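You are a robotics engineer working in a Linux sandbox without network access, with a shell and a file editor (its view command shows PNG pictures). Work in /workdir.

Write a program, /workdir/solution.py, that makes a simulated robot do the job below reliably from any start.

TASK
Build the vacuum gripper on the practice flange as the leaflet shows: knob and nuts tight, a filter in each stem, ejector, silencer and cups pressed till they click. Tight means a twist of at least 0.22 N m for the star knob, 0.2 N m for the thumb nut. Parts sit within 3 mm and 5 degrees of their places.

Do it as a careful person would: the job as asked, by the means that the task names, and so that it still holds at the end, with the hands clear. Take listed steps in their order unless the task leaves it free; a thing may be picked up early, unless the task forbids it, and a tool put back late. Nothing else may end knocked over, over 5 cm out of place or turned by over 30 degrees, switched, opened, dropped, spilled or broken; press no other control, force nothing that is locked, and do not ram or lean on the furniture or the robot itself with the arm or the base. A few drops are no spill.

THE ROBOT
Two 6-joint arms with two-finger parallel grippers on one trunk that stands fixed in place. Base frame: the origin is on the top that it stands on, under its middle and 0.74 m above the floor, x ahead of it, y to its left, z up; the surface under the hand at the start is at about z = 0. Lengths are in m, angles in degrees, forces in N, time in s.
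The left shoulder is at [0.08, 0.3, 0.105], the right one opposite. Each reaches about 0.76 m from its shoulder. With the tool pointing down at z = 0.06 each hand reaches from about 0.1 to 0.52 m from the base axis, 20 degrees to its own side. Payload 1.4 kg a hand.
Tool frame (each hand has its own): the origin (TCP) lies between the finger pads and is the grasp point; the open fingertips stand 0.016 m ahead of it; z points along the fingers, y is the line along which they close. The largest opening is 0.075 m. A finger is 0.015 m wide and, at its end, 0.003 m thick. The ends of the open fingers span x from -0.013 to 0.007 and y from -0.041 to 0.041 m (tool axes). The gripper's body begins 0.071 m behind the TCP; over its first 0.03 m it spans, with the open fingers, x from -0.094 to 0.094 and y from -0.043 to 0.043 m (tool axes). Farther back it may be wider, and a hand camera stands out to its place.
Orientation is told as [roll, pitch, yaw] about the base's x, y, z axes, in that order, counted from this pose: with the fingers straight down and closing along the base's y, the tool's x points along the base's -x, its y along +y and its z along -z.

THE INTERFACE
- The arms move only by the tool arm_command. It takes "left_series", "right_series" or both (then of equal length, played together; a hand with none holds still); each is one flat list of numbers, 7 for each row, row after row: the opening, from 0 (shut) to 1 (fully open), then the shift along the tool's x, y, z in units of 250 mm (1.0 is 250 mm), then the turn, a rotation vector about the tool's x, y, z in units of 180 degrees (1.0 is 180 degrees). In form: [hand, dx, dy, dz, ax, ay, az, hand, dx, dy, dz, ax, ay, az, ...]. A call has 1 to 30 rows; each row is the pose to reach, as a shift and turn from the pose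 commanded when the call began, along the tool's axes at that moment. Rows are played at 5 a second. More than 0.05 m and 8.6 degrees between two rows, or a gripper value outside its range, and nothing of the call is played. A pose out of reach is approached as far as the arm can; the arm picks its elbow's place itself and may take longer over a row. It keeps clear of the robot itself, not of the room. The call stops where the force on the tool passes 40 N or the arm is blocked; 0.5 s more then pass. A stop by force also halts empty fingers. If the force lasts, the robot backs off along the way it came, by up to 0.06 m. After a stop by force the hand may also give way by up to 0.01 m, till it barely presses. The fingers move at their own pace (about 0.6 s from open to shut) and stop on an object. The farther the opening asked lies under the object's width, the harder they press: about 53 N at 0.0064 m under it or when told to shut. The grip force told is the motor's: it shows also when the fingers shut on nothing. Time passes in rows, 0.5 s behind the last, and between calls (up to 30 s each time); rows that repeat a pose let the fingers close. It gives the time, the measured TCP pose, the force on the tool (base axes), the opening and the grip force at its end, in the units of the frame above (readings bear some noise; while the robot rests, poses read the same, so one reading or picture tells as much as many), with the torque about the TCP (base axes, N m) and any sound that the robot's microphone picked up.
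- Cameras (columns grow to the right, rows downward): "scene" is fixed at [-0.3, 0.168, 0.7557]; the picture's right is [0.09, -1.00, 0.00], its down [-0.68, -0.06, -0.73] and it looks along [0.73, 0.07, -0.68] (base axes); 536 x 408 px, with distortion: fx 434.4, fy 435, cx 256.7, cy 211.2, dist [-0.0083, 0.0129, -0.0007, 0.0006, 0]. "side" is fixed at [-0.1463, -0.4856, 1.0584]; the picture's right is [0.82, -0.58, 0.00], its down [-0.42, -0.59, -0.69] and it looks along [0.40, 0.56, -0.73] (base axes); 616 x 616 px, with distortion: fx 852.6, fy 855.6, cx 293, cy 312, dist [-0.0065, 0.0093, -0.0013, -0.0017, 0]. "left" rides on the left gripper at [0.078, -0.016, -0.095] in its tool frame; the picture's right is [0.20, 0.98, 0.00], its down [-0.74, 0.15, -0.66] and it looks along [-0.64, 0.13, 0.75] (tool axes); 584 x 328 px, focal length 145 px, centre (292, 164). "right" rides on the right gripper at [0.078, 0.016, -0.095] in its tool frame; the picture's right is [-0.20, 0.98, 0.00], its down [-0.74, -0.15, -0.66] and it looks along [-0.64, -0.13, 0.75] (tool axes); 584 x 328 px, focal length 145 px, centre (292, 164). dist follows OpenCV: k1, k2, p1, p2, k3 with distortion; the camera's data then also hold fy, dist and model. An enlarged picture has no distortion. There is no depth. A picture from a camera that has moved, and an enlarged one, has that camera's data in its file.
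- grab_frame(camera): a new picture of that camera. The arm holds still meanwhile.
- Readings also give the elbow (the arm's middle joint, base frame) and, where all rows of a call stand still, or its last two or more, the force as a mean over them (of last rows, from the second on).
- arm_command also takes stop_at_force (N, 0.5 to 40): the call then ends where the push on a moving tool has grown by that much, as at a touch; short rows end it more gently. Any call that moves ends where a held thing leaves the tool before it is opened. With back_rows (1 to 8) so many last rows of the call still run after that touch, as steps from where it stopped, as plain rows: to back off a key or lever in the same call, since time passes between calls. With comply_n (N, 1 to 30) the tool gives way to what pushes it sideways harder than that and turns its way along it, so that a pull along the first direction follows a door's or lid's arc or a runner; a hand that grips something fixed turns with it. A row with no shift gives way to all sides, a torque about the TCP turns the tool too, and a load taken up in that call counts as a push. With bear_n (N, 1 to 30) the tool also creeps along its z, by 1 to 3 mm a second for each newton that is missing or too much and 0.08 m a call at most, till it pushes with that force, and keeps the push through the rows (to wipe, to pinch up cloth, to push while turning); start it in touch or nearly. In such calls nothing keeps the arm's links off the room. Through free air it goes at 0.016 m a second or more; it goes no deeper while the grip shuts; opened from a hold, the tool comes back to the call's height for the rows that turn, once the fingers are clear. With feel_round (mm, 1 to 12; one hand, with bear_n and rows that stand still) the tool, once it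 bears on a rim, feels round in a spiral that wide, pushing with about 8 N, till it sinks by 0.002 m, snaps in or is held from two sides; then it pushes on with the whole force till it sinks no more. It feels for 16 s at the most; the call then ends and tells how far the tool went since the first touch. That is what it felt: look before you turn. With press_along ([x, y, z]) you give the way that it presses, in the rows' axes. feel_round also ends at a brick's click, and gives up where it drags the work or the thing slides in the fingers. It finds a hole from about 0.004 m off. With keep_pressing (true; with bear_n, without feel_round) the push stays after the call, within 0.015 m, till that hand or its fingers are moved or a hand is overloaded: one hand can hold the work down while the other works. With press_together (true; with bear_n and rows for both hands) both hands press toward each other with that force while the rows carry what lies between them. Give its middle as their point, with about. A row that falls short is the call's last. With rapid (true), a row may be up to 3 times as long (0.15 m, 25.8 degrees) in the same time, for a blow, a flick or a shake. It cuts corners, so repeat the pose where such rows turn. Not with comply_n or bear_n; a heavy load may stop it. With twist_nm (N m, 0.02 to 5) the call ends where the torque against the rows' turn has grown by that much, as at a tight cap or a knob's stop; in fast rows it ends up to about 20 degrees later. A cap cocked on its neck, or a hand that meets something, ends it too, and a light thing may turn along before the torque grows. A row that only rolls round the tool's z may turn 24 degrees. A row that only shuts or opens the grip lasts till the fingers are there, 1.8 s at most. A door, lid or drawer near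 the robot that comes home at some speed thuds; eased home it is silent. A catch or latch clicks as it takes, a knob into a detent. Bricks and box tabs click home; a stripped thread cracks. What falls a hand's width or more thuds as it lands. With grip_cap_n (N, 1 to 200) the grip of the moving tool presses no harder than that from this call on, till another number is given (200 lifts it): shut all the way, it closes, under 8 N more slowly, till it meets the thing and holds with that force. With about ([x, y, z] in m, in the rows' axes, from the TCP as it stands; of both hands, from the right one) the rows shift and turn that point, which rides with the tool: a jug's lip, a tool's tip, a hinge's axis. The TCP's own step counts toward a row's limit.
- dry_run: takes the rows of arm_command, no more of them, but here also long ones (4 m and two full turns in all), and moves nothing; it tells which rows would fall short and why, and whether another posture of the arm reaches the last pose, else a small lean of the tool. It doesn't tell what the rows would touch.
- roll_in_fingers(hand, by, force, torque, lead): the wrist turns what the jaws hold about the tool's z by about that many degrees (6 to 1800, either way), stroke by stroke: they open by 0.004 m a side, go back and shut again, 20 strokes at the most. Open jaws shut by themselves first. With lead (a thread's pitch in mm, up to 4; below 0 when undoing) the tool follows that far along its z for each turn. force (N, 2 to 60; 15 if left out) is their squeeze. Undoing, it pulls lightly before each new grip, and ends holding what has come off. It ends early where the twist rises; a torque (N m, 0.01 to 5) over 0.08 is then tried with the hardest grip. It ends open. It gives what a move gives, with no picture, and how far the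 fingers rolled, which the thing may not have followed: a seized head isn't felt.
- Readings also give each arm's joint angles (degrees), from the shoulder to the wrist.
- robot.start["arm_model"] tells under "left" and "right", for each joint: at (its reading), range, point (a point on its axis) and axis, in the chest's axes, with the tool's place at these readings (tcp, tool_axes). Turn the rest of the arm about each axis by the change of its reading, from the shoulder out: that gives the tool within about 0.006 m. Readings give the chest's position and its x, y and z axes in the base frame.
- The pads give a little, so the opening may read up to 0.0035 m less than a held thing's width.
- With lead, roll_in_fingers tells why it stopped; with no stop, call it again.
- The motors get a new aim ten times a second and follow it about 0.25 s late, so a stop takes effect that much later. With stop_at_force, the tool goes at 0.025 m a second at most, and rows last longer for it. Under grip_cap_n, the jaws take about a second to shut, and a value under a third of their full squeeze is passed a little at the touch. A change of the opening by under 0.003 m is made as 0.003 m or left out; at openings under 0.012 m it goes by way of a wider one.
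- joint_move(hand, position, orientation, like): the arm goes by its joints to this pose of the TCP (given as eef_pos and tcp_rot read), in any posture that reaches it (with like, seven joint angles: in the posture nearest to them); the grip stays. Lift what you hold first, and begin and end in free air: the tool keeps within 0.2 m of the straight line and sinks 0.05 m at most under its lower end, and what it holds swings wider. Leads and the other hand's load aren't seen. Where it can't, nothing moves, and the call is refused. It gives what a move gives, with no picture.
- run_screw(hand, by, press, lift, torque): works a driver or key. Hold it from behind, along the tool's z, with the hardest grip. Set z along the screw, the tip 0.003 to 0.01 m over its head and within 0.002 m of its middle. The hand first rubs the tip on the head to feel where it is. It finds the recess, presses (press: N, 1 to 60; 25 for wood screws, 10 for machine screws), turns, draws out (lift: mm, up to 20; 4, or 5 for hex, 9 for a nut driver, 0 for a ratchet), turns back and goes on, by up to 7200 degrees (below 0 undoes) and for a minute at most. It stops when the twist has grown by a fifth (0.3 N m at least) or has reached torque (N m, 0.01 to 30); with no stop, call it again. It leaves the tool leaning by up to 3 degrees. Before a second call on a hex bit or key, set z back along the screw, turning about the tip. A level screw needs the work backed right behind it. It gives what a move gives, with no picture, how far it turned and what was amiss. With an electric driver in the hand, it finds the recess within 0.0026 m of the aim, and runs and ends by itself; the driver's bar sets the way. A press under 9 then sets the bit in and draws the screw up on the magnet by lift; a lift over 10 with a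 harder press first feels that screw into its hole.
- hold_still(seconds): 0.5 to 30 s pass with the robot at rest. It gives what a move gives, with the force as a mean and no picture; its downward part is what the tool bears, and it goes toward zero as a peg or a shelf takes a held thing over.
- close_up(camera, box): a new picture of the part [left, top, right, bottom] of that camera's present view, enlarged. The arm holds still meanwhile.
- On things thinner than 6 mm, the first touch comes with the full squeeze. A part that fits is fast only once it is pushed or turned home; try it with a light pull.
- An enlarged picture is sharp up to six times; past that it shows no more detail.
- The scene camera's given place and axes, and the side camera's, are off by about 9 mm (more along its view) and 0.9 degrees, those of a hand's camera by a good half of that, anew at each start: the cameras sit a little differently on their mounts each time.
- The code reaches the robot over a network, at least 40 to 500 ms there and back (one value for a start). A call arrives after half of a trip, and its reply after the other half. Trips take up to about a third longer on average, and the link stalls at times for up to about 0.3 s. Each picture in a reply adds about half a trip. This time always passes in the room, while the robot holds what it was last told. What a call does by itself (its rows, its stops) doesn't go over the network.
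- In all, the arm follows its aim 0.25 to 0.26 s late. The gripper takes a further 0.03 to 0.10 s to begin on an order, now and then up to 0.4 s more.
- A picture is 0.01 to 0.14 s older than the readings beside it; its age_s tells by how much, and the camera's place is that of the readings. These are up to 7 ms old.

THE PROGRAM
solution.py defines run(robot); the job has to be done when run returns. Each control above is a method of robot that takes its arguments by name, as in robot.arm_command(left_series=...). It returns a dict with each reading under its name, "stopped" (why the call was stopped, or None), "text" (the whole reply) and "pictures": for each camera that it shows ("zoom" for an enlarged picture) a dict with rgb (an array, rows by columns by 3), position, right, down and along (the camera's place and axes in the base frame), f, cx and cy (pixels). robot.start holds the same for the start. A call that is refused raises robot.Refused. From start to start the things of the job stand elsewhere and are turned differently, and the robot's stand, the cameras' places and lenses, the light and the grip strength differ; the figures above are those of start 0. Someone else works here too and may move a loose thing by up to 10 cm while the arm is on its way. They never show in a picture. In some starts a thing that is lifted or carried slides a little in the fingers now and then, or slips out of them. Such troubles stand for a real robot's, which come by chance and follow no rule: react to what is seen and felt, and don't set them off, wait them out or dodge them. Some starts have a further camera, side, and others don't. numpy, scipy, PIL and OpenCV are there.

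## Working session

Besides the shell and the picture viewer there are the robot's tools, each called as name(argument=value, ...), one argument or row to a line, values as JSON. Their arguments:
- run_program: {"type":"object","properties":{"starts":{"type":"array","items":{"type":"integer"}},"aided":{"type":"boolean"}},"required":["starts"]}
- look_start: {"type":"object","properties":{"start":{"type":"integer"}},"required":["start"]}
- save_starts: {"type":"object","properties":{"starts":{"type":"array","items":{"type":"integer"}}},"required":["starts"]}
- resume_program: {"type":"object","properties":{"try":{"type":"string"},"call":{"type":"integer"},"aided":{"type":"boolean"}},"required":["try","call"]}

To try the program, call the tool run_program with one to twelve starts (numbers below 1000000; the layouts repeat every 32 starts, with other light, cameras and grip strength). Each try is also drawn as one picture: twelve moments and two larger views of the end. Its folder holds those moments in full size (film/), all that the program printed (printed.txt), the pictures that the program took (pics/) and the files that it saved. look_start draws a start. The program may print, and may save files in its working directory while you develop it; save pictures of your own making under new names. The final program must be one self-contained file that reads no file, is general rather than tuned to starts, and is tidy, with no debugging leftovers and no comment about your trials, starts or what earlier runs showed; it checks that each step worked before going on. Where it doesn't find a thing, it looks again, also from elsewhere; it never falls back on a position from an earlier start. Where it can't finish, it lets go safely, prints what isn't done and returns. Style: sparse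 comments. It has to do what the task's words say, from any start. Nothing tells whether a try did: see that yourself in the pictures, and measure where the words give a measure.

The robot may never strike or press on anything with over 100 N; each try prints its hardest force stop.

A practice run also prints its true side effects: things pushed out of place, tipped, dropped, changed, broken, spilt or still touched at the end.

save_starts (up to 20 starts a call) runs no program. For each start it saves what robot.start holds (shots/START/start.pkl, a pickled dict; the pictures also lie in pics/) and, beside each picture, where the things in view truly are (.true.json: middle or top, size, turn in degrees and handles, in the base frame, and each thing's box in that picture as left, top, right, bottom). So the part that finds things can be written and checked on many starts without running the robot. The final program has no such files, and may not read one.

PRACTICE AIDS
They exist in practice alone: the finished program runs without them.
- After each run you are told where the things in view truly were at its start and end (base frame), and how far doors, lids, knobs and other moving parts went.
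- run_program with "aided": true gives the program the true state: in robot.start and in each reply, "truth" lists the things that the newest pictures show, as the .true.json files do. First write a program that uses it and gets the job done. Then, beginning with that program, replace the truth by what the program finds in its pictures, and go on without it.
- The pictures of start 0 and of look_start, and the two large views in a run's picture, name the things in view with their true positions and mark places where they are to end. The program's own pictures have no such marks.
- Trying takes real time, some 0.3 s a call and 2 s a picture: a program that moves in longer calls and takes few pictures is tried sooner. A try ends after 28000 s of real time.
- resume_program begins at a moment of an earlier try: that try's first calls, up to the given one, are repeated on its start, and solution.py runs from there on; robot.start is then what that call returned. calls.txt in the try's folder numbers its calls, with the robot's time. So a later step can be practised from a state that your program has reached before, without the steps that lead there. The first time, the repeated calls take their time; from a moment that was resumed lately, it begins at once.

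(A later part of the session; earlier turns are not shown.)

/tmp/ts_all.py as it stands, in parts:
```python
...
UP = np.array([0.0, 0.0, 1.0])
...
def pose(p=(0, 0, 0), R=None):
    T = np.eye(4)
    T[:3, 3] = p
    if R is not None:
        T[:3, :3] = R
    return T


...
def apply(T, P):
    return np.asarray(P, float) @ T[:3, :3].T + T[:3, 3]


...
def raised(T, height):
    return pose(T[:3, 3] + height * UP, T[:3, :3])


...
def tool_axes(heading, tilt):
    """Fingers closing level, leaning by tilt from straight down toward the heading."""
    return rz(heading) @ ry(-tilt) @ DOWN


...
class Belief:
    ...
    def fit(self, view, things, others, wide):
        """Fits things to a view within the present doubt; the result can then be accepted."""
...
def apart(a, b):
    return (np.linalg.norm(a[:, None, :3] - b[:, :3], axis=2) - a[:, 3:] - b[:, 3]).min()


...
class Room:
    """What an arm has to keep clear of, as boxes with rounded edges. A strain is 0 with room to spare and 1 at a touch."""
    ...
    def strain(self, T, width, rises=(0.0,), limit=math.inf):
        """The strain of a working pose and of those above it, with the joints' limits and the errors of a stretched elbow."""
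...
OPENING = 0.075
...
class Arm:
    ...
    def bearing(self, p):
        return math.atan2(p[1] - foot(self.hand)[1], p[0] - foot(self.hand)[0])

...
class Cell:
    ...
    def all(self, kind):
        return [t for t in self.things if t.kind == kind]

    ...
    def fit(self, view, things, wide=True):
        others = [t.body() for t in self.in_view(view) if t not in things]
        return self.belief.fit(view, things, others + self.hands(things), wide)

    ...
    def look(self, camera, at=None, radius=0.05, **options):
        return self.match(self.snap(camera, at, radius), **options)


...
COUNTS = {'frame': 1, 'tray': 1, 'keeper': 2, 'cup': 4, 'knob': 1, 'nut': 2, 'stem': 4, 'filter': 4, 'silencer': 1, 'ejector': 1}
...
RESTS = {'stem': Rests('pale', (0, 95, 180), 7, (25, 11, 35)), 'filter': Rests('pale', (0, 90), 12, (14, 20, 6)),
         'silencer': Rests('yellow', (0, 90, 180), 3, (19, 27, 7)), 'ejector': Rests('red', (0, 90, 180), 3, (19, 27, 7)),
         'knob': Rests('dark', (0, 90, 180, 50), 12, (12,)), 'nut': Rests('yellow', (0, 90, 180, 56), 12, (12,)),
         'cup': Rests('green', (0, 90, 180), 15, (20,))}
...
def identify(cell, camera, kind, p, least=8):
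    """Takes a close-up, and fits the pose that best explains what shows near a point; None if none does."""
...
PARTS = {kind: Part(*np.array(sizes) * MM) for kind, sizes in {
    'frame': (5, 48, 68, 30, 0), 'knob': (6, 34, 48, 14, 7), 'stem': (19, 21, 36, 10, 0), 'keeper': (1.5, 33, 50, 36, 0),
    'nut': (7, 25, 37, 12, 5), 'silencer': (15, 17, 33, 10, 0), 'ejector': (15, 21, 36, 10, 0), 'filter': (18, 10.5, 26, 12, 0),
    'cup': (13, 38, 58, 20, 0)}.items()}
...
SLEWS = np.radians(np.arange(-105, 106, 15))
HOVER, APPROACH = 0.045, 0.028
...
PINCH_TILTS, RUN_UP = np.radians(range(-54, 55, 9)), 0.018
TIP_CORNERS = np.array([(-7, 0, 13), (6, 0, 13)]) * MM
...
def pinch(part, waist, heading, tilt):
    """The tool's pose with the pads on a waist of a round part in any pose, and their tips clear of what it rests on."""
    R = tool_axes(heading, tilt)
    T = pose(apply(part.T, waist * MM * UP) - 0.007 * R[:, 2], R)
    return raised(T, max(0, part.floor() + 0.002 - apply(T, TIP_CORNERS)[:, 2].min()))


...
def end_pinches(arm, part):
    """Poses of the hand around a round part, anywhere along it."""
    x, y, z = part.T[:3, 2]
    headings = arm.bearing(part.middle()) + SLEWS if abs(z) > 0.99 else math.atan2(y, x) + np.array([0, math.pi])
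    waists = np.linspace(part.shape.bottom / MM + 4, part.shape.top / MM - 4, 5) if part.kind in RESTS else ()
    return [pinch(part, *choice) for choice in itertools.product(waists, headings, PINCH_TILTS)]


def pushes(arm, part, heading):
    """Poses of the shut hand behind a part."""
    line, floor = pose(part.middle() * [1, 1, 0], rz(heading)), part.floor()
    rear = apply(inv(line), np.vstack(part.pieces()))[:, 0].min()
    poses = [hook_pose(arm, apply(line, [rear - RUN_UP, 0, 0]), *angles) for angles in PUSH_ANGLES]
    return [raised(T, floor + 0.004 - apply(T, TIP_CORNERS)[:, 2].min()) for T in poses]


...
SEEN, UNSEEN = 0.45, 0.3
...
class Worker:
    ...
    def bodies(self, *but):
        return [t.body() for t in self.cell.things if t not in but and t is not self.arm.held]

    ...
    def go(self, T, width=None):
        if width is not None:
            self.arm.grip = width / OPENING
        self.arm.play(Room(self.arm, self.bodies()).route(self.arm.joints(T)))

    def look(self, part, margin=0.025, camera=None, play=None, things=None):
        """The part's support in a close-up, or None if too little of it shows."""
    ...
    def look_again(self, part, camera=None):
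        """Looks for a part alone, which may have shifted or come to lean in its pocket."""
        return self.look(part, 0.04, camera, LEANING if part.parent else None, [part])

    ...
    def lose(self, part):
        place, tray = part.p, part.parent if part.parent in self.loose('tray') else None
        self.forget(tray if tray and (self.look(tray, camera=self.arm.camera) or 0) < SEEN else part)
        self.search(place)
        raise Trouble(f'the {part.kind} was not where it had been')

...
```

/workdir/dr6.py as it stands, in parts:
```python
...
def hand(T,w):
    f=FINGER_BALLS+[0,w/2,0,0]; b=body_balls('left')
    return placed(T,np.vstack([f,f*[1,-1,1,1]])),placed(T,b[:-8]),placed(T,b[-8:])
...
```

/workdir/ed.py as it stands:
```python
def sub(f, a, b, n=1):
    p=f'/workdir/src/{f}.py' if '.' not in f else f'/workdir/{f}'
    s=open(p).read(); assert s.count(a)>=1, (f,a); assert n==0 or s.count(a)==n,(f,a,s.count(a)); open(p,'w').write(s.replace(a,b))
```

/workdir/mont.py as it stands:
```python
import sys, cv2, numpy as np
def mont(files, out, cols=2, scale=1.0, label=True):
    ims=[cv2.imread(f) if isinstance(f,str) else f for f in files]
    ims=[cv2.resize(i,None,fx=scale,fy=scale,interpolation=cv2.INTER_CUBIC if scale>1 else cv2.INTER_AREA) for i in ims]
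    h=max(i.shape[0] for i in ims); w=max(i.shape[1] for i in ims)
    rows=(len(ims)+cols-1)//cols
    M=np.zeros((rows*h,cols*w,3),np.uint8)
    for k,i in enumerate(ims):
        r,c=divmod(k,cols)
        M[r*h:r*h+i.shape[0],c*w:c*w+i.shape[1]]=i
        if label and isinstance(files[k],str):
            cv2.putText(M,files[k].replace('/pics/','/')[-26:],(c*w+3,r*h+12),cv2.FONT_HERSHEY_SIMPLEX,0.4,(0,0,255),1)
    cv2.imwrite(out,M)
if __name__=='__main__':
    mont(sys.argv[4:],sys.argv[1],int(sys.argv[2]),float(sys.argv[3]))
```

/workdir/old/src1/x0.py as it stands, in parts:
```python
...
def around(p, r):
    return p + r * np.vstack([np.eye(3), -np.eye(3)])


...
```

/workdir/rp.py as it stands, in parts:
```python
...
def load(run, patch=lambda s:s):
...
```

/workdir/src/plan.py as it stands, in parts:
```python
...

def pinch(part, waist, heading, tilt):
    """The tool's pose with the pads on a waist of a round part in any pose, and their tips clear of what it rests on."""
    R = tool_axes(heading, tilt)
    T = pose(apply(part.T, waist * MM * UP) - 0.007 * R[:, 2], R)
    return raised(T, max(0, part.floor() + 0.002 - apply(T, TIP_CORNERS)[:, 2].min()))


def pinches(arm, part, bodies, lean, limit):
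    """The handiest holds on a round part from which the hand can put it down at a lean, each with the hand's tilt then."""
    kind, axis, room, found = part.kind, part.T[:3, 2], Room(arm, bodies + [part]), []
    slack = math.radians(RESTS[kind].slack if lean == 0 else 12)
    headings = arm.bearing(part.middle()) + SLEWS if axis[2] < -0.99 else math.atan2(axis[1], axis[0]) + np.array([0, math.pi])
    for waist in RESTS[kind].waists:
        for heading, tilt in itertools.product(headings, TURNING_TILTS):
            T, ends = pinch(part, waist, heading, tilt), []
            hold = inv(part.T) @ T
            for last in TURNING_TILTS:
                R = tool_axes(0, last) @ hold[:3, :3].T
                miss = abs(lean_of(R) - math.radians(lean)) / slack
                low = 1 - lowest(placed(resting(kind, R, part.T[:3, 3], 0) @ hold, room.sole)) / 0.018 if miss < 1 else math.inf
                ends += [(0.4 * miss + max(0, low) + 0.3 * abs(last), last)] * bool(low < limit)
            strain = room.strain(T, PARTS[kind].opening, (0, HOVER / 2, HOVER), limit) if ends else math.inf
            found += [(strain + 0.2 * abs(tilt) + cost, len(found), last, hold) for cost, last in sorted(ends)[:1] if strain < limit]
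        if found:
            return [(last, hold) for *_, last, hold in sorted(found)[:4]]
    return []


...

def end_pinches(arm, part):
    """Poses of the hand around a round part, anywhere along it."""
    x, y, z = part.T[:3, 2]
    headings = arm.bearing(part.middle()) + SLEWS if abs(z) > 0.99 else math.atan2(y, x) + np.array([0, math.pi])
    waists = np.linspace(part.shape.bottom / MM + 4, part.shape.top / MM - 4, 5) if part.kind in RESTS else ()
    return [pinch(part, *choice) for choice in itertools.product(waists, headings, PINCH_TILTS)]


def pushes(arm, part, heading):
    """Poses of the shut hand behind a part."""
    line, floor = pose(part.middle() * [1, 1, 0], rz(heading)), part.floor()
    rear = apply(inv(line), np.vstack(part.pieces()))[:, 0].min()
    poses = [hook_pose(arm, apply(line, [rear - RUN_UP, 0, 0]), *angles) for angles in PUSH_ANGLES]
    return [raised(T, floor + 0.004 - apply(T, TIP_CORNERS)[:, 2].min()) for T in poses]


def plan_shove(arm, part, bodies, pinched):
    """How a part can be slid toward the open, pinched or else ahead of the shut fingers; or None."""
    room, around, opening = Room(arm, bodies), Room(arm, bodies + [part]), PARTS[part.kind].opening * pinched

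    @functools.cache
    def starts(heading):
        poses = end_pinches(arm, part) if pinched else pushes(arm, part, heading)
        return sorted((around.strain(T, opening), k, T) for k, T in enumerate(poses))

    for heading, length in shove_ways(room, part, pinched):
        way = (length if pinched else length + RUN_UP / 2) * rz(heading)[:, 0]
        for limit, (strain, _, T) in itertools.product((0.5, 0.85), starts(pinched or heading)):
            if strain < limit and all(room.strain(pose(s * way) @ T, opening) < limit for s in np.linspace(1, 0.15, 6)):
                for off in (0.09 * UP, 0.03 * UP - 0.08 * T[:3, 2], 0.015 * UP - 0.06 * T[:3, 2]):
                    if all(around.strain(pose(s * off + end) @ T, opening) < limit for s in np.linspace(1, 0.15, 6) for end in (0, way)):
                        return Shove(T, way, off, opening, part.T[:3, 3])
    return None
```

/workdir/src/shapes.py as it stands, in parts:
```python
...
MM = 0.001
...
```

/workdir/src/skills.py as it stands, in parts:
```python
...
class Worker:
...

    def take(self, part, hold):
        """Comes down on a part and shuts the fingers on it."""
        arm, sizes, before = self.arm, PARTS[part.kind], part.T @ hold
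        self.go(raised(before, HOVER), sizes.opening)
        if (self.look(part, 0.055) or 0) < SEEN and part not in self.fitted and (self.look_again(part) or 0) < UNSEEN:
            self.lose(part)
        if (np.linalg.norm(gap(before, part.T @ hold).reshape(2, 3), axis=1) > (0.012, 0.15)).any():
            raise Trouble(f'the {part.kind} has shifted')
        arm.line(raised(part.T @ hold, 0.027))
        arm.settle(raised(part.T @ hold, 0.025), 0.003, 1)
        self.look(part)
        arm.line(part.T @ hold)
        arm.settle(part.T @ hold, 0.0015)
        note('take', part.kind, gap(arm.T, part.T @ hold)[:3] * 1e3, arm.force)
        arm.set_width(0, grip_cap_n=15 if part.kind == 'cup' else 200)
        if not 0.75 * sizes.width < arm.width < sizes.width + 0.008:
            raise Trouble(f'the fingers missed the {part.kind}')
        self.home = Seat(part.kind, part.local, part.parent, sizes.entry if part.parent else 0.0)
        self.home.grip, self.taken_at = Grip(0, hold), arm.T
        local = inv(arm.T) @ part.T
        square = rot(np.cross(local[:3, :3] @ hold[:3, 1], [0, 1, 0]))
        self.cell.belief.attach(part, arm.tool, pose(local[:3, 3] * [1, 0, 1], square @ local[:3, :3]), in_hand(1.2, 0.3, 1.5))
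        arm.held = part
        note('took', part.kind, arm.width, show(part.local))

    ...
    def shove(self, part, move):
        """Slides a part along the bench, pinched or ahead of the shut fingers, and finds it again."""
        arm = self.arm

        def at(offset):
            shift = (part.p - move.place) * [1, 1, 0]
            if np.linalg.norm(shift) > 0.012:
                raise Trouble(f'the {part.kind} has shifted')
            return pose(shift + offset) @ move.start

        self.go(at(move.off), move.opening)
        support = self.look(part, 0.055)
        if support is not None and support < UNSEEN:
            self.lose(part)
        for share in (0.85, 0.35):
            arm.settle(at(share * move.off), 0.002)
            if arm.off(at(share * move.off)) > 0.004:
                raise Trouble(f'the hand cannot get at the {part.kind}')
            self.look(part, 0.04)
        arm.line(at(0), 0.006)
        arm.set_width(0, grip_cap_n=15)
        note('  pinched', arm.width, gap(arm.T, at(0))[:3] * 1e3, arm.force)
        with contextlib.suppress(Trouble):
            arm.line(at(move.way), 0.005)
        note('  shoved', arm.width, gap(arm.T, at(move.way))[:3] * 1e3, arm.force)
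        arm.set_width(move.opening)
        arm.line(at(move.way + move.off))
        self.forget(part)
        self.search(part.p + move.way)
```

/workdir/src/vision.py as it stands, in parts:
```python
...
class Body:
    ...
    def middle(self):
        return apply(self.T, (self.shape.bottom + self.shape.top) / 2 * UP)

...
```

```bash
cd /workdir && python3 - <<'E'
from ed import sub
sub('room', "apart(hand[:len(tips)], upper[2:]) - 0.01) / 0.022", "apart(hand[:len(tips)], upper) - 0.012) / 0.022")
E
for s in 196:stem 197:stem 197:ejector 194:nut; do r=${s%:*}; k=${s#*:}; echo "=== $s"; sed -n "/DROPPED $k/,/RESULT $k/p" runs/070_start$r/notes.txt | grep -v "candidate\|route\|   look\|stroke \|guess\|patch\|loosened\|slid\|  at \|leaflet\|drawn\|overlook\|lifted\|took\|  over" | cut -c1-230 | head -34; done
```

```text
=== 196:stem
[296 511] DROPPED stem [0.38 0.16 0.13] at [0.12 0.02]
[297 512] HEARD thud None
[307 522] found stray stem [350.2 104.7  15.1] [-180.    85.1   32.3]
[307 522] ===== stem 5 real 613 cpu 57
[318 557] shove left False stem [350.7 105.   15. ] [-180.    85.1   32.3] [369.8 120.3  18. ] [-157.8   20.7 -115.6] [-66.79 -42.19   0.  ]
[333 602]   pinched 0.0 [-0.12 -0.33  0.63] [ 0.  -0.5  1.1]
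[334 606]   shoved 0.0 [-0.3  -1.09  0.4 ] [ 0.4 -0.6 -0.3]
[343 616] found stray stem [300.9  61.6  14.8] [179.9  85.3  55.9]
[354 648] shove left False stem [301.   61.7  14.8] [179.9  85.3  55.9] [263.2  16.6  16. ] [150.1   2.5  40.3] [44.13 65.52  0.  ]
[369 685]   pinched 0.0 [-1.67 -0.27 -0.58] [-0.1  0.4  0.1]
[370 690]   shoved 0.0 [-0.73  2.85 -1.19] [ 0.  -0.3  0. ]
[379 700] found stray stem [349.9 104.3  14.8] [-179.8   85.6   33.4]
[390 732] shove left False stem [350.  104.2  14.7] [-179.8   85.6   33.4] [368.8 119.9  17.8] [-157.8   20.7 -115.8] [-66.13 -43.22   0.  ]
[405 769]   pinched 0.0 [ 0.54 -1.4   0.01] [0.1 0.3 0.3]
[406 773]   shoved 0.0 [-0.29 -1.1   0.25] [-0.8  0.3  0.2]
[415 783] found stray stem [300.7  60.   15.3] [180.   84.9  54.4]
[426 813] shove left False stem [300.5  60.   15.2] [180.   84.9  54.4] [261.3  15.8  16.4] [150.1   2.5  40. ] [46.01 64.22  0.  ]
[441 850]   pinched 0.0 [0.16 0.2  0.82] [0.5 0.5 0.2]
[442 855]   shoved 0.0 [ 0.55  1.83 -1.3 ] [-0.6  0.   1. ]
[451 866] found stray stem [348.1 103.   15. ] [-179.7   85.6   35.1]
[462 896] shove left False stem [348.2 102.8  14.8] [-179.7   85.6   35.1] [366.7 119.2  18. ] [-157.8   20.7 -116. ] [-64.9  -45.05   0.  ]
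[477 933]   pinched 0.0 [0.37 0.   1.29] [-0.4 -0.1 -0.2]
[478 937]   shoved 0.0 [ 1.3  -1.79 -0.34] [0.6 0.6 0.2]
[487 948] found stray stem [297.5  58.6  15.2] [179.9  85.3  56.2]
[498 979] shove left False stem [297.6  58.6  15.2] [179.9  85.2  56.3] [260.1  13.4  16.4] [150.1   2.5  39.6] [43.82 65.73  0.  ]
[513 1017]   pinched 0.0 [-0.54 -1.14  0.62] [-1.4  0.2  0.3]
[514 1022]   shoved 0.0 [-0.53  1.05 -0.85] [ 0.1 -0.5 -1.1]
[523 1033] found stray stem [345.9 100.6  15.1] [-179.6   85.5   36.2]
[534 1064] shove left False stem [346.  100.5  14.9] [-179.6   85.5   36.2] [364.1 117.4  18. ] [-157.8   20.7 -116.5] [-64.01 -46.3    0.  ]
[549 1103]   pinched 0.0 [-0.18 -1.22  0.24] [-0.4  0.5  0.9]
[550 1108]   shoved 0.0 [ 1.4  -2.16  0.66] [-0.1 -0.7  0.3]
[557 1118] RESULT stem too long
=== 197:stem
[232 389] DROPPED stem [0.37 0.03 0.13] at [0.12 0.08]
[233 390] HEARD thud None
[242 399] found stray stem [334.6 -11.6  15. ] [179.8  85.   48.7]
[242 399] ===== stem 5 real 465 cpu 39
[242 399] turn stem [334.6 -11.6  15. ] [179.8  85.   48.7] -> [300.1 -21.7  14.3] [179.8  85.   19.5] lean 95 -> 95 tool [317.7 -31.   19.8] [180.   -6.   48.9] [275.9 -30.3  19.1] [180.   -6.   19.7] 0.00
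[249 442] take stem [0.09 0.52 0.04] [ 1.4 -1.9  0.7]
[266 464] found stray stem [300.5 -25.9  14.6] [-179.5   85.2   18.7]
[266 464] turn stem [300.5 -25.9  14.6] [-179.5   85.2   18.7] -> [405.8 125.5  10.8] [  -0.     6.8 -102.1] lean 95 -> 7 tool [272.1 -35.2  17.4] [ 180.    46.  -161.8] [406.2 127.2  40.8] [-180.  -42. -102.] 0.47
[271 494] take stem [0.05 0.1  0.58] [-0.4 -0.8  0.9]
[274 499] STOP None stopped in row 4 (left hand): the held thing left the tool; the commanded pose is now the measured one
[274 499] TROUBLE the arm stopped (stopped in row 4 (left hand): the held thing left the tool; the commanded pose is now the measured one)
[305 529] found stray stem [225.3  47.9  14.7] [-180.    84.8   58.5]
[317 578] shove left True stem [225.1  47.9  14.6] [-180.    84.8   58.5] [217.3  35.2  20.3] [180.    0.   58.5] [ 52.4  -46.41   0.  ]
[333 623]   pinched 0.0213 [ 0.2  -1.19  2.63] [-1.   0.3  0.3]
[334 626]   shoved 0.0213 [-1.12 -0.41  1.24] [-0.5  1.  -0.5]
[343 635] found stray stem [277.1   1.9  14.8] [180.   85.   58.2]
[343 635] turn stem [277.1   1.9  14.8] [180.   85.   58.2] -> [298.5 -17.9  14.3] [180.   85.   34.7] lean 95 -> 95 tool [263.6 -19.9  19.6] [180.   -6.   58.2] [277.5 -32.5  19.1] [180.   -6.   34.7] 0.00
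[348 659] take stem [0.47 0.56 0.78] [-0.2 -0.1  0.7]
[493 777] RESULT stem too long
=== 197:ejector
[743 1204] DROPPED ejector [0.2  0.02 0.12] at [ 0.13 -0.09]
[744 1205] HEARD thud None
[749 1209] gone silencer [210.5  34.2   9.2] [0. 0. 0.]
[756 1216] found stray ejector [199.6  25.5  10.9] [178.   88.6  62.8]
[819 1278] ===== ejector 11 real 2461 cpu 417
[829 1297] turn ejector [199.4  25.6  11.1] [177.9  88.7  62.7] -> [399.9 112.3  11.7] [ 177.9   88.7 -118.9] lean 91 -> 91 tool [190.7   7.1  17.5] [180.  -12.   64.8] [409.2 130.6  18.1] [-180.   -12.  -116.8] 0.00
[834 1334] take ejector [ 0.66 -0.47  1.75] [ 0.2 -0.3  1.2]
[855 1366] found stray ejector [394.7 114.2  10.9] [-2.1 89.9 61.1]
[893 1405] gone nut [325.6  21.4   0. ] [0. 0. 0.]
[1004 1563] RESULT ejector too long
=== 194:nut
[381 663] DROPPED nut [0.31 0.23 0.12] at [ 0.12 -0.09]
[390 674] found stray nut [312.  226.1  16. ] [ 180.    0. -180.]
[390 674] ===== nut 8 real 804 cpu 78
[390 674] turn nut [312.  226.1  16. ] [ 180.    0. -180.] -> [246.6 169.3  15. ] [ 103.7  -42.8 -148.9] lean 180 -> 100 tool [308.4 229.9  15.1] [180.   48.  133.7] [245.5 170.6  20. ] [-180.   -32.   130.5] 0.81
[399 713] found stray nut [312.1 226.1  15.9] [ 180.    0. -180.]
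[399 713] TROUBLE the nut was not where it had been
[402 718] turn nut [312.1 226.1  15.9] [ 180.    0. -180.] -> [246.7 169.3  15. ] [ 103.7  -42.8 -148.9] lean 180 -> 100 tool [308.5 229.8  15.1] [180.   48.  133.7] [245.5 170.6  20. ] [180.  -32.  130.5] 0.81
[411 755] found stray nut [312.2 226.2  15.7] [-180.    0.  180.]
[411 755] TROUBLE the nut was not where it had been
[414 761] turn nut [312.2 226.2  15.7] [-180.    0.  180.] -> [246.7 169.2  15. ] [ 103.7  -42.9 -148.9] lean 180 -> 100 tool [308.6 230.   14.9] [180.   48.  133.7] [245.6 170.6  20. ] [180.  -32.  130.5] 0.81
[423 795] found stray nut [312.2 226.2  15.8] [180.   0. 180.]
[423 795] TROUBLE the nut was not where it had been
[426 801] RESULT nut the nut was not where it had been
```

```bash
cd /workdir && grep "^\[39[0-7] " runs/070_start194/notes.txt | cut -c1-170; echo; grep "^\[10\(2[5-9]\|3[0-2]\) " runs/070_start194/notes.txt | cut -c1-170; echo; sed -n '/^\[348 /,/RESULT stem/p' runs/070_start197/notes.txt | grep -v "route\|   look\|loosened" | cut -c1-150 | head -40; rm -f v/*.png; python3 mont.py v/a.png 3 0.6 runs/070_start194/fits/039[2-4]_0.jpg runs/070_start194/fits/102[78]_0.jpg runs/070_start196/fits/0342_0.jpg; ls runs/070_start196/fits/03[34]*
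```

```text
[390 674]      guess 0.94/111 29 [311.95 226.1    7.98] lean 180 yaw 0
[390 674]      guess 0.95/111 38 [311.95 226.1    7.99] lean 180 yaw 0
[390 674]      guess 0.50/107 -10 [308.26 226.23  11.05] lean 56 yaw 146
[390 674]    look left nut93/111 x2 0 
[390 674] found stray nut [312.  226.1  16. ] [ 180.    0. -180.]
[390 674] ===== nut 8 real 804 cpu 78
[390 674] turn nut [312.  226.1  16. ] [ 180.    0. -180.] -> [246.6 169.3  15. ] [ 103.7  -42.8 -148.9] lean 180 -> 100 tool [308.4 229.9  15.1] [180.   48.  133.7] [245
[390 674] route [(0, 12), (12, 7)] cost 28 worst 0.79
[392 705]    look left flan79/351 fram85/157 tray76/95 stem54/33 filt40/22 filt58/29 filt63/33 sile80/75 ejec88/114 cup92/165 cup100/178 stem61/52 x2 5 
[393 705]    look left  x2 0 UNSOUND
[393 705] route [(0, 5), (5, 7)] cost 27 worst 0.79
[395 709]    look left flan81/116 fram88/362 tray93/118 stem25/27 stem62/185 stem33/60 filt53/69 filt100/39 filt100/38 sile95/99 ejec94/136 cup98/176 cup96/173 cup100/164
[395 709]    patch nut [308. 226.  15.] 0.59
[395 709]    patch nut [354.  18.  15.] 0.08
[396 709]      guess 0.90/114 25 [312.14 225.99   7.55] lean 180 yaw 0
[396 709]      guess 0.90/114 35 [312.03 226.01   7.76] lean 180 yaw 0
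[396 709]      guess 0.58/117 -2 [310.09 228.16  10.87] lean 56 yaw -147
[396 709]   overlook 1 0.83 0.83 [292.8 231.6  87.8] [180.    5.  163.6]
[396 709] route [(0, 7)] cost 2 worst 0.03

[1025 1600]    look left cup93/160 x2 1 
[1025 1600] drag [302.5 186.5   4.9] [  0.2  -0.9 128.8] -> [258.2 189.6   0. ] [ 0.   0.  79.1] [  0.  28. -60.] 18
[1025 1600] route [(0, 1), (1, 7)] cost 9 worst 0.28
[1027 1614]    loosened keeper 0.10 -> 0.42
[1027 1614]    look left flan77/79 fram96/140 tray98/95 stem48/39 filt100/36 filt100/37 cup100/15 cup98/115 nut99/129 stem50/102 nut66/18 ejec86/138 keep9/189 x2 1 
[1028 1614]    loosened keeper 0.08 -> 0.08
[1028 1614]    look left flan84/51 fram95/47 tray88/54 stem75/36 filt100/36 filt100/37 cup96/92 nut66/18 ejec81/53 keep7/180 x2 4 
[1028 1614] route [(0, 7)] cost 8 worst 0.03
[1030 1619]    look left flan78/214 fram84/423 tray97/133 stem64/182 stem59/174 filt100/40 filt100/12 cup96/176 cup100/166 knob92/14 nut100/115 keep83/249 stem88/119 nut9
[1030 1619]    candidate keeper [300.1 187.8   0. ] [  0.    0.  127.5] 0.78
[1030 1619]    candidate keeper [265.7 153.5   0. ] [  0.   0. 135.] 0.55
[1030 1619]    candidate keeper [337.6 219.1   0. ] [  0.    0.  127.5] 0.51
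[1031 1619]    look left keep55/251 x2 2 
[1032 1619]    look left keep8/233 x2 0 UNSOUND

[348 659] take stem [0.47 0.56 0.78] [-0.2 -0.1  0.7]
[349 660] took stem 0.0209 [25.2  0.   6.6] [-180.  -89.  180.]
[352 663] lifted [25.4  0.1  6.3] [-179.8  -89.5  179.9] [-0.6  0.4 -0.4]
[355 668]   at [ 0.6  0.5 -0.1] [ 0.1  0.2 -0. ] [-0.5 -1.   4.2]
[361 676]    patch stem [296. -28.  15.] 0.48
[361 676]    patch stem [376. -92.  15.] 0.16
[361 676]    patch stem [376. -44.  15.] 0.10
[361 676]    patch stem [432. -12.  15.] 0.08
[362 676]      guess 0.74/165 10 [289.54 -31.57  13.31] lean 95 yaw -148
[362 676]      guess 0.71/167 19 [289.62 -31.64  13.16] lean 95 yaw -148
[362 676]      guess 0.32/140 -39 [282.44 -35.7   13.04] lean 94 yaw 26
[362 676]   overlook 1 0.98 0.98 [278.2 -15.2  93.2] [180.    5.  124.7]
[365 679]      guess 0.61/165 -11 [289.62 -31.62  13.24] lean 94 yaw -148
[365 679]      guess 0.63/164 5 [289.68 -31.67  13.12] lean 94 yaw -148
[365 679]      guess 0.29/139 -42 [282.74 -35.67  12.97] lean 95 yaw 27
[372 684]    patch stem [298. -26.  15.] 0.40
[372 684]    patch stem [ 376. -142.   15.] 0.16
[372 684]    patch stem [376. -94.  15.] 0.12
[372 684]    patch stem [476. -12.  15.] 0.09
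[373 684]      guess 0.59/161 -14 [289.6  -31.42  13.43] lean 95 yaw -148
[373 684]      guess 0.59/165 -2 [289.71 -31.51  13.17] lean 95 yaw -148
[373 684]      guess 0.00/97 -58 [285.56 -26.85  25.  ] lean 180 yaw 0
[374 684]      guess 0.27/129 -53 [ 387.94 -151.35   15.01] lean 89 yaw -98
[374 684]      guess 0.00/130 -78 [ 379.38 -141.22   25.  ] lean 180 yaw 0
[374 684]      guess 0.01/189 -112 [ 379.38 -141.22   25.  ] lean 0 yaw 0
[375 684]      guess 0.23/95 -43 [ 398.24 -102.51   14.76] lean 104 yaw 18
[375 684]      guess 0.06/126 -68 [384.87 -98.31  27.03] lean 95 yaw -60
[375 684]      guess 0.00/116 -70 [384.87 -98.31  27.03] lean 95 yaw -30
[376 684]      guess 0.44/144 -35 [513.98  -0.29  14.78] lean 86 yaw -50
[376 684]      guess 0.49/114 -12 [516.18  -6.43  13.11] lean 95 yaw -31
[376 684]      guess 0.37/103 -24 [518.99   6.9   13.11] lean 95 yaw -6
[383 693]    patch stem [286. -14.  15.] 0.28
[384 693]      guess 0.85/178 30 [289.29 -31.41  13.17] lean 95 yaw -148
[384 693]      guess 0.85/178 44 [289.4  -31.47  13.06] lean 95 yaw -148
[384 693]      guess 0.38/152 -34 [287.79 -31.19  13.06] lean 95 yaw 17
[384 693]   overlook 1 0.98 0.98 [278.  -15.   93.1] [180.    5.  124.7]
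[387 697]      guess 0.60/163 -13 [289.77 -31.55  12.93] lean 94 yaw -148
[387 697]      guess 0.60/165 0 [289.74 -31.52  13.  ] lean 95 yaw -148
[387 697]      guess 0.00/118 -71 [284.31 -26.2   25.  ] lean 180 yaw 0
[394 703]    patch stem [238. 156.  15.] 0.29
runs/070_start196/fits/0331_0.jpg
runs/070_start196/fits/0338_0.jpg
runs/070_start196/fits/0339_0.jpg
runs/070_start196/fits/0342_0.jpg
runs/070_start196/fits/0343_0.jpg
runs/070_start196/fits/0349_0.jpg
```

```bash
cd /workdir && rm -f v/*.png; python3 - <<'E'
import pickle,cv2
from mont import mont
L={n:r for n,nm,a,r in pickle.load(open('/workdir/runs/070_start197/log.pkl','rb'))}
ims=[cv2.resize(cv2.imdecode(L[n]['pictures']['zoom']['rgb'],1)[:,:,::-1].copy(),None,fx=1.5,fy=1.5) for n in (365,384)]
mont(['runs/070_start194/fits/0392_0.jpg','runs/070_start194/fits/1027_0.jpg','runs/070_start196/fits/0342_0.jpg','runs/070_start196/fits/0343_0.jpg']+ims,'v/a.png',3,0.7)
E
```

```text
(no output)
```

View /workdir/v/a.png

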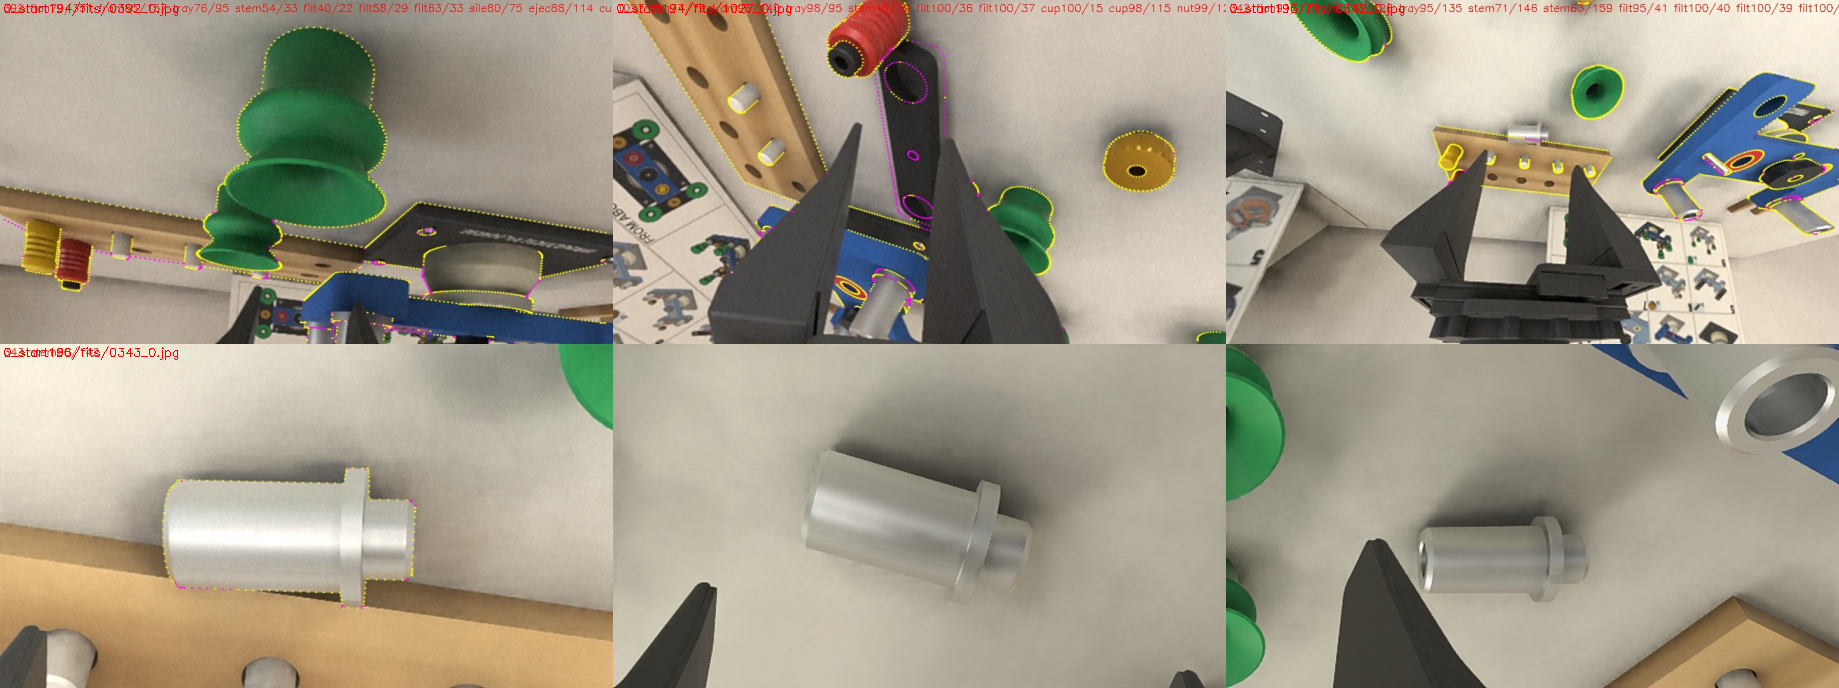

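```bash
cd /workdir && python3 - <<'E'
from ed import sub
sub('plan', '''def pinch(part, waist, heading, tilt):
    """The tool's pose with the pads on a waist of a round part in any pose, and their tips clear of what it rests on."""
    R = tool_axes(heading, tilt)
    T = pose(apply(part.T, waist * MM * UP) - 0.007 * R[:, 2], R)
''', '''def pinch(part, waist, heading, tilt):
    """The tool's pose with the pads around a point of a part in any pose, and their tips clear of what it rests on."""
    R = tool_axes(heading, tilt)
    T = pose(apply(part.T, waist) - 0.007 * R[:, 2], R)
''')
sub('plan', "T, ends = pinch(part, waist, heading, tilt), []", "T, ends = pinch(part, waist * MM * UP, heading, tilt), []")
sub('plan', '''def end_pinches(arm, part):
    """Poses of the hand around a round part, anywhere along it."""
    x, y, z = part.T[:3, 2]
    headings = arm.bearing(part.middle()) + SLEWS if abs(z) > 0.99 else math.atan2(y, x) + np.array([0, math.pi])
    waists = np.linspace(part.shape.bottom / MM + 4, part.shape.top / MM - 4, 5) if part.kind in RESTS else ()
    return [pinch(part, *choice) for choice in itertools.product(waists, headings, PINCH_TILTS)]
''', '''def sliding_holds(arm, part):
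    """Openings and poses of the hand around a part: across it, anywhere along it, or from end to end if it lies."""
    axis = np.eye(3)[1 if part.kind == 'keeper' else 2]
    (x, y, z), span = part.T[:3, :3] @ axis, part.shape.points @ axis
    headings = arm.bearing(part.middle()) + SLEWS if abs(z) > 0.99 else math.atan2(y, x) + np.array([0, math.pi])
    choices = [(PARTS[part.kind].opening, waist, headings) for waist in np.linspace(span.min() + 0.004, span.max() - 0.004, 5)]
    if abs(z) < 0.2 and np.ptp(span) < OPENING - 0.014:
        choices.append((np.ptp(span) + 0.014, (span.min() + span.max()) / 2, headings + math.pi / 2))
    return [(opening, pinch(part, waist * axis, heading, tilt)) for opening, waist, headings in choices
            for heading, tilt in itertools.product(headings, PINCH_TILTS) if part.kind != 'frame']
''')
sub('plan', '''    """Poses of the shut hand behind a part."""''', '''    """Openings and poses of the shut hand behind a part."""''')
sub('plan', "    return [raised(T, floor + 0.004 - apply(T, TIP_CORNERS)[:, 2].min()) for T in poses]", "    return [(0, raised(T, floor + 0.004 - apply(T, TIP_CORNERS)[:, 2].min())) for T in poses]")
sub('plan', '''    room, around, opening = Room(arm, bodies), Room(arm, bodies + [part]), PARTS[part.kind].opening * pinched
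''', '''    room, around = Room(arm, bodies), Room(arm, bodies + [part])
''')
sub('plan', '''        poses = end_pinches(arm, part) if pinched else pushes(arm, part, heading)
        return sorted((around.strain(T, opening), k, T) for k, T in enumerate(poses))
''', '''        holds = sliding_holds(arm, part) if pinched else pushes(arm, part, heading)
        return sorted((around.strain(T, opening), k, opening, T) for k, (opening, T) in enumerate(holds))
''')
sub('plan', "for limit, (strain, _, T) in itertools", "for limit, (strain, _, opening, T) in itertools")
sub('skills', '''    def take(self, part, hold):
        """Comes down on a part and shuts the fingers on it."""
        arm, sizes, before = self.arm, PARTS[part.kind], part.T @ hold
        self.go(raised(before, HOVER), sizes.opening)
        if (self.look(part, 0.055) or 0) < SEEN and part not in self.fitted and (self.look_again(part) or 0) < UNSEEN:
            self.lose(part)
''', '''    def expect(self, part, margin=0.055):
        """Looks for a loose part that the hand is over, with the other cameras if it is hidden, and gives it up if it has gone."""
        for camera in [None] + self.cell.fixed:
            support = self.look(part, margin, camera)
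            if support is not None:
                if support < SEEN and part not in self.fitted and (self.look_again(part, camera) or 0) < UNSEEN:
                    self.lose(part)
                return

    def take(self, part, hold):
        """Comes down on a part and shuts the fingers on it."""
        arm, sizes, before = self.arm, PARTS[part.kind], part.T @ hold
        self.go(raised(before, HOVER), sizes.opening)
        self.expect(part)
''')
sub('skills', '''        support = self.look(part, 0.055)
        if support is not None and support < UNSEEN:
            self.lose(part)
        for share''', '''        self.expect(part)
        for share''')
E
grep -n "class Fit" -A75 src/vision.py; grep -n "class Body" -A28 src/shapes.py; grep -n "class Shape" -A22 src/shapes.py
```

```text
230:class Fit:
231-    """Moves bodies by spread @ x (six rows each: shift and turn; x is unit normal) till their edges meet the picture's.
232-    A body's support is the share of its visible edges that were found; bodies with little support don't pull."""
233-
234-    def __init__(self, view, bodies, spread, others=(), wide=True):
235-        self.view, self.bodies, scene = view, bodies, list(bodies) + list(others)
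236-        self.spreads = spread.reshape(len(bodies), 6, -1)
237-        self.origins = [b.T for b in bodies]
238-        self.x, self.cov = np.zeros(spread.shape[1]), np.eye(spread.shape[1])
239-        self.support, self.count = np.zeros(len(bodies)), np.zeros(len(bodies), int)
240-        pulls = np.ones(len(bodies))
241-        for turn in range(3):
242-            if turn < 2:
243-                self.edges = [visible_edges(view, b, scene) for b in bodies]
244-            uv, normal, cues, J, whose = self.samples()
245-            if len(uv) < 8:
246-                return
247-            if turn == 0 and wide:
248-                self.place(search(view, uv, normal, cues, J))
249-                continue
250-            x, self.cov, self.found = settle(view, uv, normal, cues, J, self.x, pulls[whose])
251-            self.place(x)
252-            self.count = np.bincount(whose, minlength=len(bodies))
253-            self.support = np.bincount(whose, self.found, len(bodies)) / np.maximum(self.count, 1)
254-            pulls = self.support > 0.25
255-
256-    def sound(self):
257-        pulls = self.support > 0.25
258-        found = self.support[pulls] @ self.count[pulls]
259-        return found >= max(20, 0.55 * self.count[pulls].sum(), 0.25 * self.count.sum())
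260-
261-    def place(self, x):
262-        self.x = x
263-        for body, origin, spread in zip(self.bodies, self.origins, self.spreads):
264-            body.T = nudged(origin, spread @ x)
265-
266-    def samples(self):
267-        out = []
268-        for k, (body, spread, (P, normal, cues)) in enumerate(zip(self.bodies, self.spreads, self.edges)):
269-            P = apply(body.T, P)
270-            uv, A = pixel_motion(self.view, P)
271-            out.append((uv, normal, cues, twist_motion(A, P - body.T[:3, 3]) @ spread, np.full(len(P), k)))
272-        return joined(out)
273-
274-
275-def spread(xy=0.0, z=0.0, tilt=0.0, yaw=0.0):
276-    """Spread of a pose, from mm and degrees."""
277-    return np.diag([xy * MM, xy * MM, z * MM, *np.radians([tilt, tilt, yaw])])
106:class Shape:
107-    """Solid pieces, and marks: level circles (cue of their inside, x, y, z, radius), which face down at z = 0 and else up."""
108-
109-    def __init__(self, solids, marks=()):
110-        self.solids = solids
111-        self.bottom, self.top = min(s.z0 for s in solids), max(s.z1 for s in solids)
112-        self.points = np.vstack([s.outline[0][::5] for s in solids])
113-        self.radius = np.hypot(self.points[:, 0], self.points[:, 1]).max()
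114-        self.marks = []
115-        for cue, *place in marks:
116-            x, y, z, r = np.array(place, float) * MM
117-            P, T = circle(x, y, z, r)
118-            self.marks.append((cue, P, T, np.cross(T, UP)))
119-
120-
121-CORNERS = [(i, j) for i in (-1, 1) for j in (-1, 1)]
122-STEM_AT, STUD_AT, PORT_AT = (87, 50), 87, 45
123-FLANGE_TOP, FRAME_THICK, COLLAR, KEEPER_THICK, TRAY_TOP, REST_TOP = 42, 16, 4, 8, 14, 12
124-
125-FINGER = [(-68, -94, 6.5, 2.5, 25), (-50, -94, 6.5, 2.5, 23), (-38, -58.5, 6.5, 2.1, 16.2), (-17.6, -35.5, 6.5, 0.75, 7.5),
126-          (12, -7.4, 6.5, -0.1, 2.05), (13, -6.4, 5.5, -0.1, 1.9)]
127-
128-
```

```bash
cd /workdir && python3 - <<'E'
from ed import sub
sub('find', '''def identify(cell, camera, kind, p, least=8):
    """Takes a close-up, and fits the pose that best explains what shows near a point; None if none does."""''', '''def identify(cell, camera, kind, p):
    """Takes a close-up, and fits the pose that best explains what shows near a point. Gives its merit and the fit."""''')
sub('find', '''    if not rough:
        return None
''', '''    if not rough:
        return -math.inf, None
''')
sub('find', "    return max(propped + flat + [(least, 0, None)], key=lambda entry: entry[0])[2]", "    return max(propped + flat, key=lambda entry: entry[0], default=(-math.inf, 0, None))[::2]")
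sub('skills', '''        for lead in leads:
            self.follow(lead)
''', '''        for merit, lead in leads:
            self.follow(lead, merit)
''')
sub('skills', '''        """Bodies that a camera takes for parts of a kind that have gone astray. Pale ones show only from near."""''', '''        """Merits and bodies of what a camera takes for parts of a kind that have gone astray. Pale ones show only from near."""''')
sub('skills', '''        return [fit.bodies[0] for fit in itertools.islice(filter(None, fits), COUNTS[kind] - len(self.cell.all(kind)))]

    def follow(self, lead):
''', '''        leads = ((merit, fit.bodies[0]) for merit, fit in fits if merit > 8)
        return list(itertools.islice(leads, COUNTS[kind] - len(self.cell.all(kind))))

    def follow(self, lead, first_merit):
''')
sub('skills', '''            fit = identify(self.cell, self.arm.camera, lead.kind, lead.middle(), 5 if RESTS[lead.kind].colour == 'pale' else -10)
            if fit:
''', '''            merit, fit = identify(self.cell, self.arm.camera, lead.kind, lead.middle())
            if merit > -10 and merit + first_merit > (15 if RESTS[lead.kind].colour == 'pale' else 0):
''')
E
export OMP_NUM_THREADS=1; (python3 sv.py ejector 90 x > /tmp/a.txt 2>&1 & python3 sv.py stem 95 x > /tmp/b.txt 2>&1; wait); cat /tmp/a.txt /tmp/b.txt
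```

```text
 0.15  X X a . 2 . 1 . . . . # # # #
 0.12  1 . 2 X X X X X X . . # # # #
 0.09  X . X X X 1 . a . . . . # # #
 0.06  X X X X X X # # # # 1 . . . .
 0.03  x X X X X # # # # # 1 1 . . .
 0.00  2 2 X X X # # # # # 2 1 . . .
-0.03  2 2 . X X # # # # # 1 1 . . .
-0.06  . . a 1 1 # # # # a 1 1 . . .
-0.09  . . . . . . 1 . . . . . . . .
-0.12  . . . . . . . . . . . . . . .
-0.15  . . . . . . . . . . . . . . .
-0.18  . . . . . . . . . . . . . . .
ejector 90 63.23117995262146
 0.15  X X X . 1 . . . . . . # # # #
 0.12  1 . 2 X X x X X X . . # # # #
 0.09  X . a X X 1 . 1 . . . . # # #
 0.06  X X X x X X # # # # 1 . . . .
 0.03  x X X X X # # # # # 1 1 . . .
 0.00  a 1 . X X # # # # # 2 1 . . .
-0.03  2 2 . X X # # # # # 1 1 . . .
-0.06  . . . 1 1 # # # # 1 1 . . . .
-0.09  . . . . 1 . 1 . . . 1 . . . .
-0.12  . . . . . . . . . . . . . . .
-0.15  . . . . . . . . . . . . . . .
-0.18  . . . . . . . . . . . . . . .
stem 95 68.02396774291992
```

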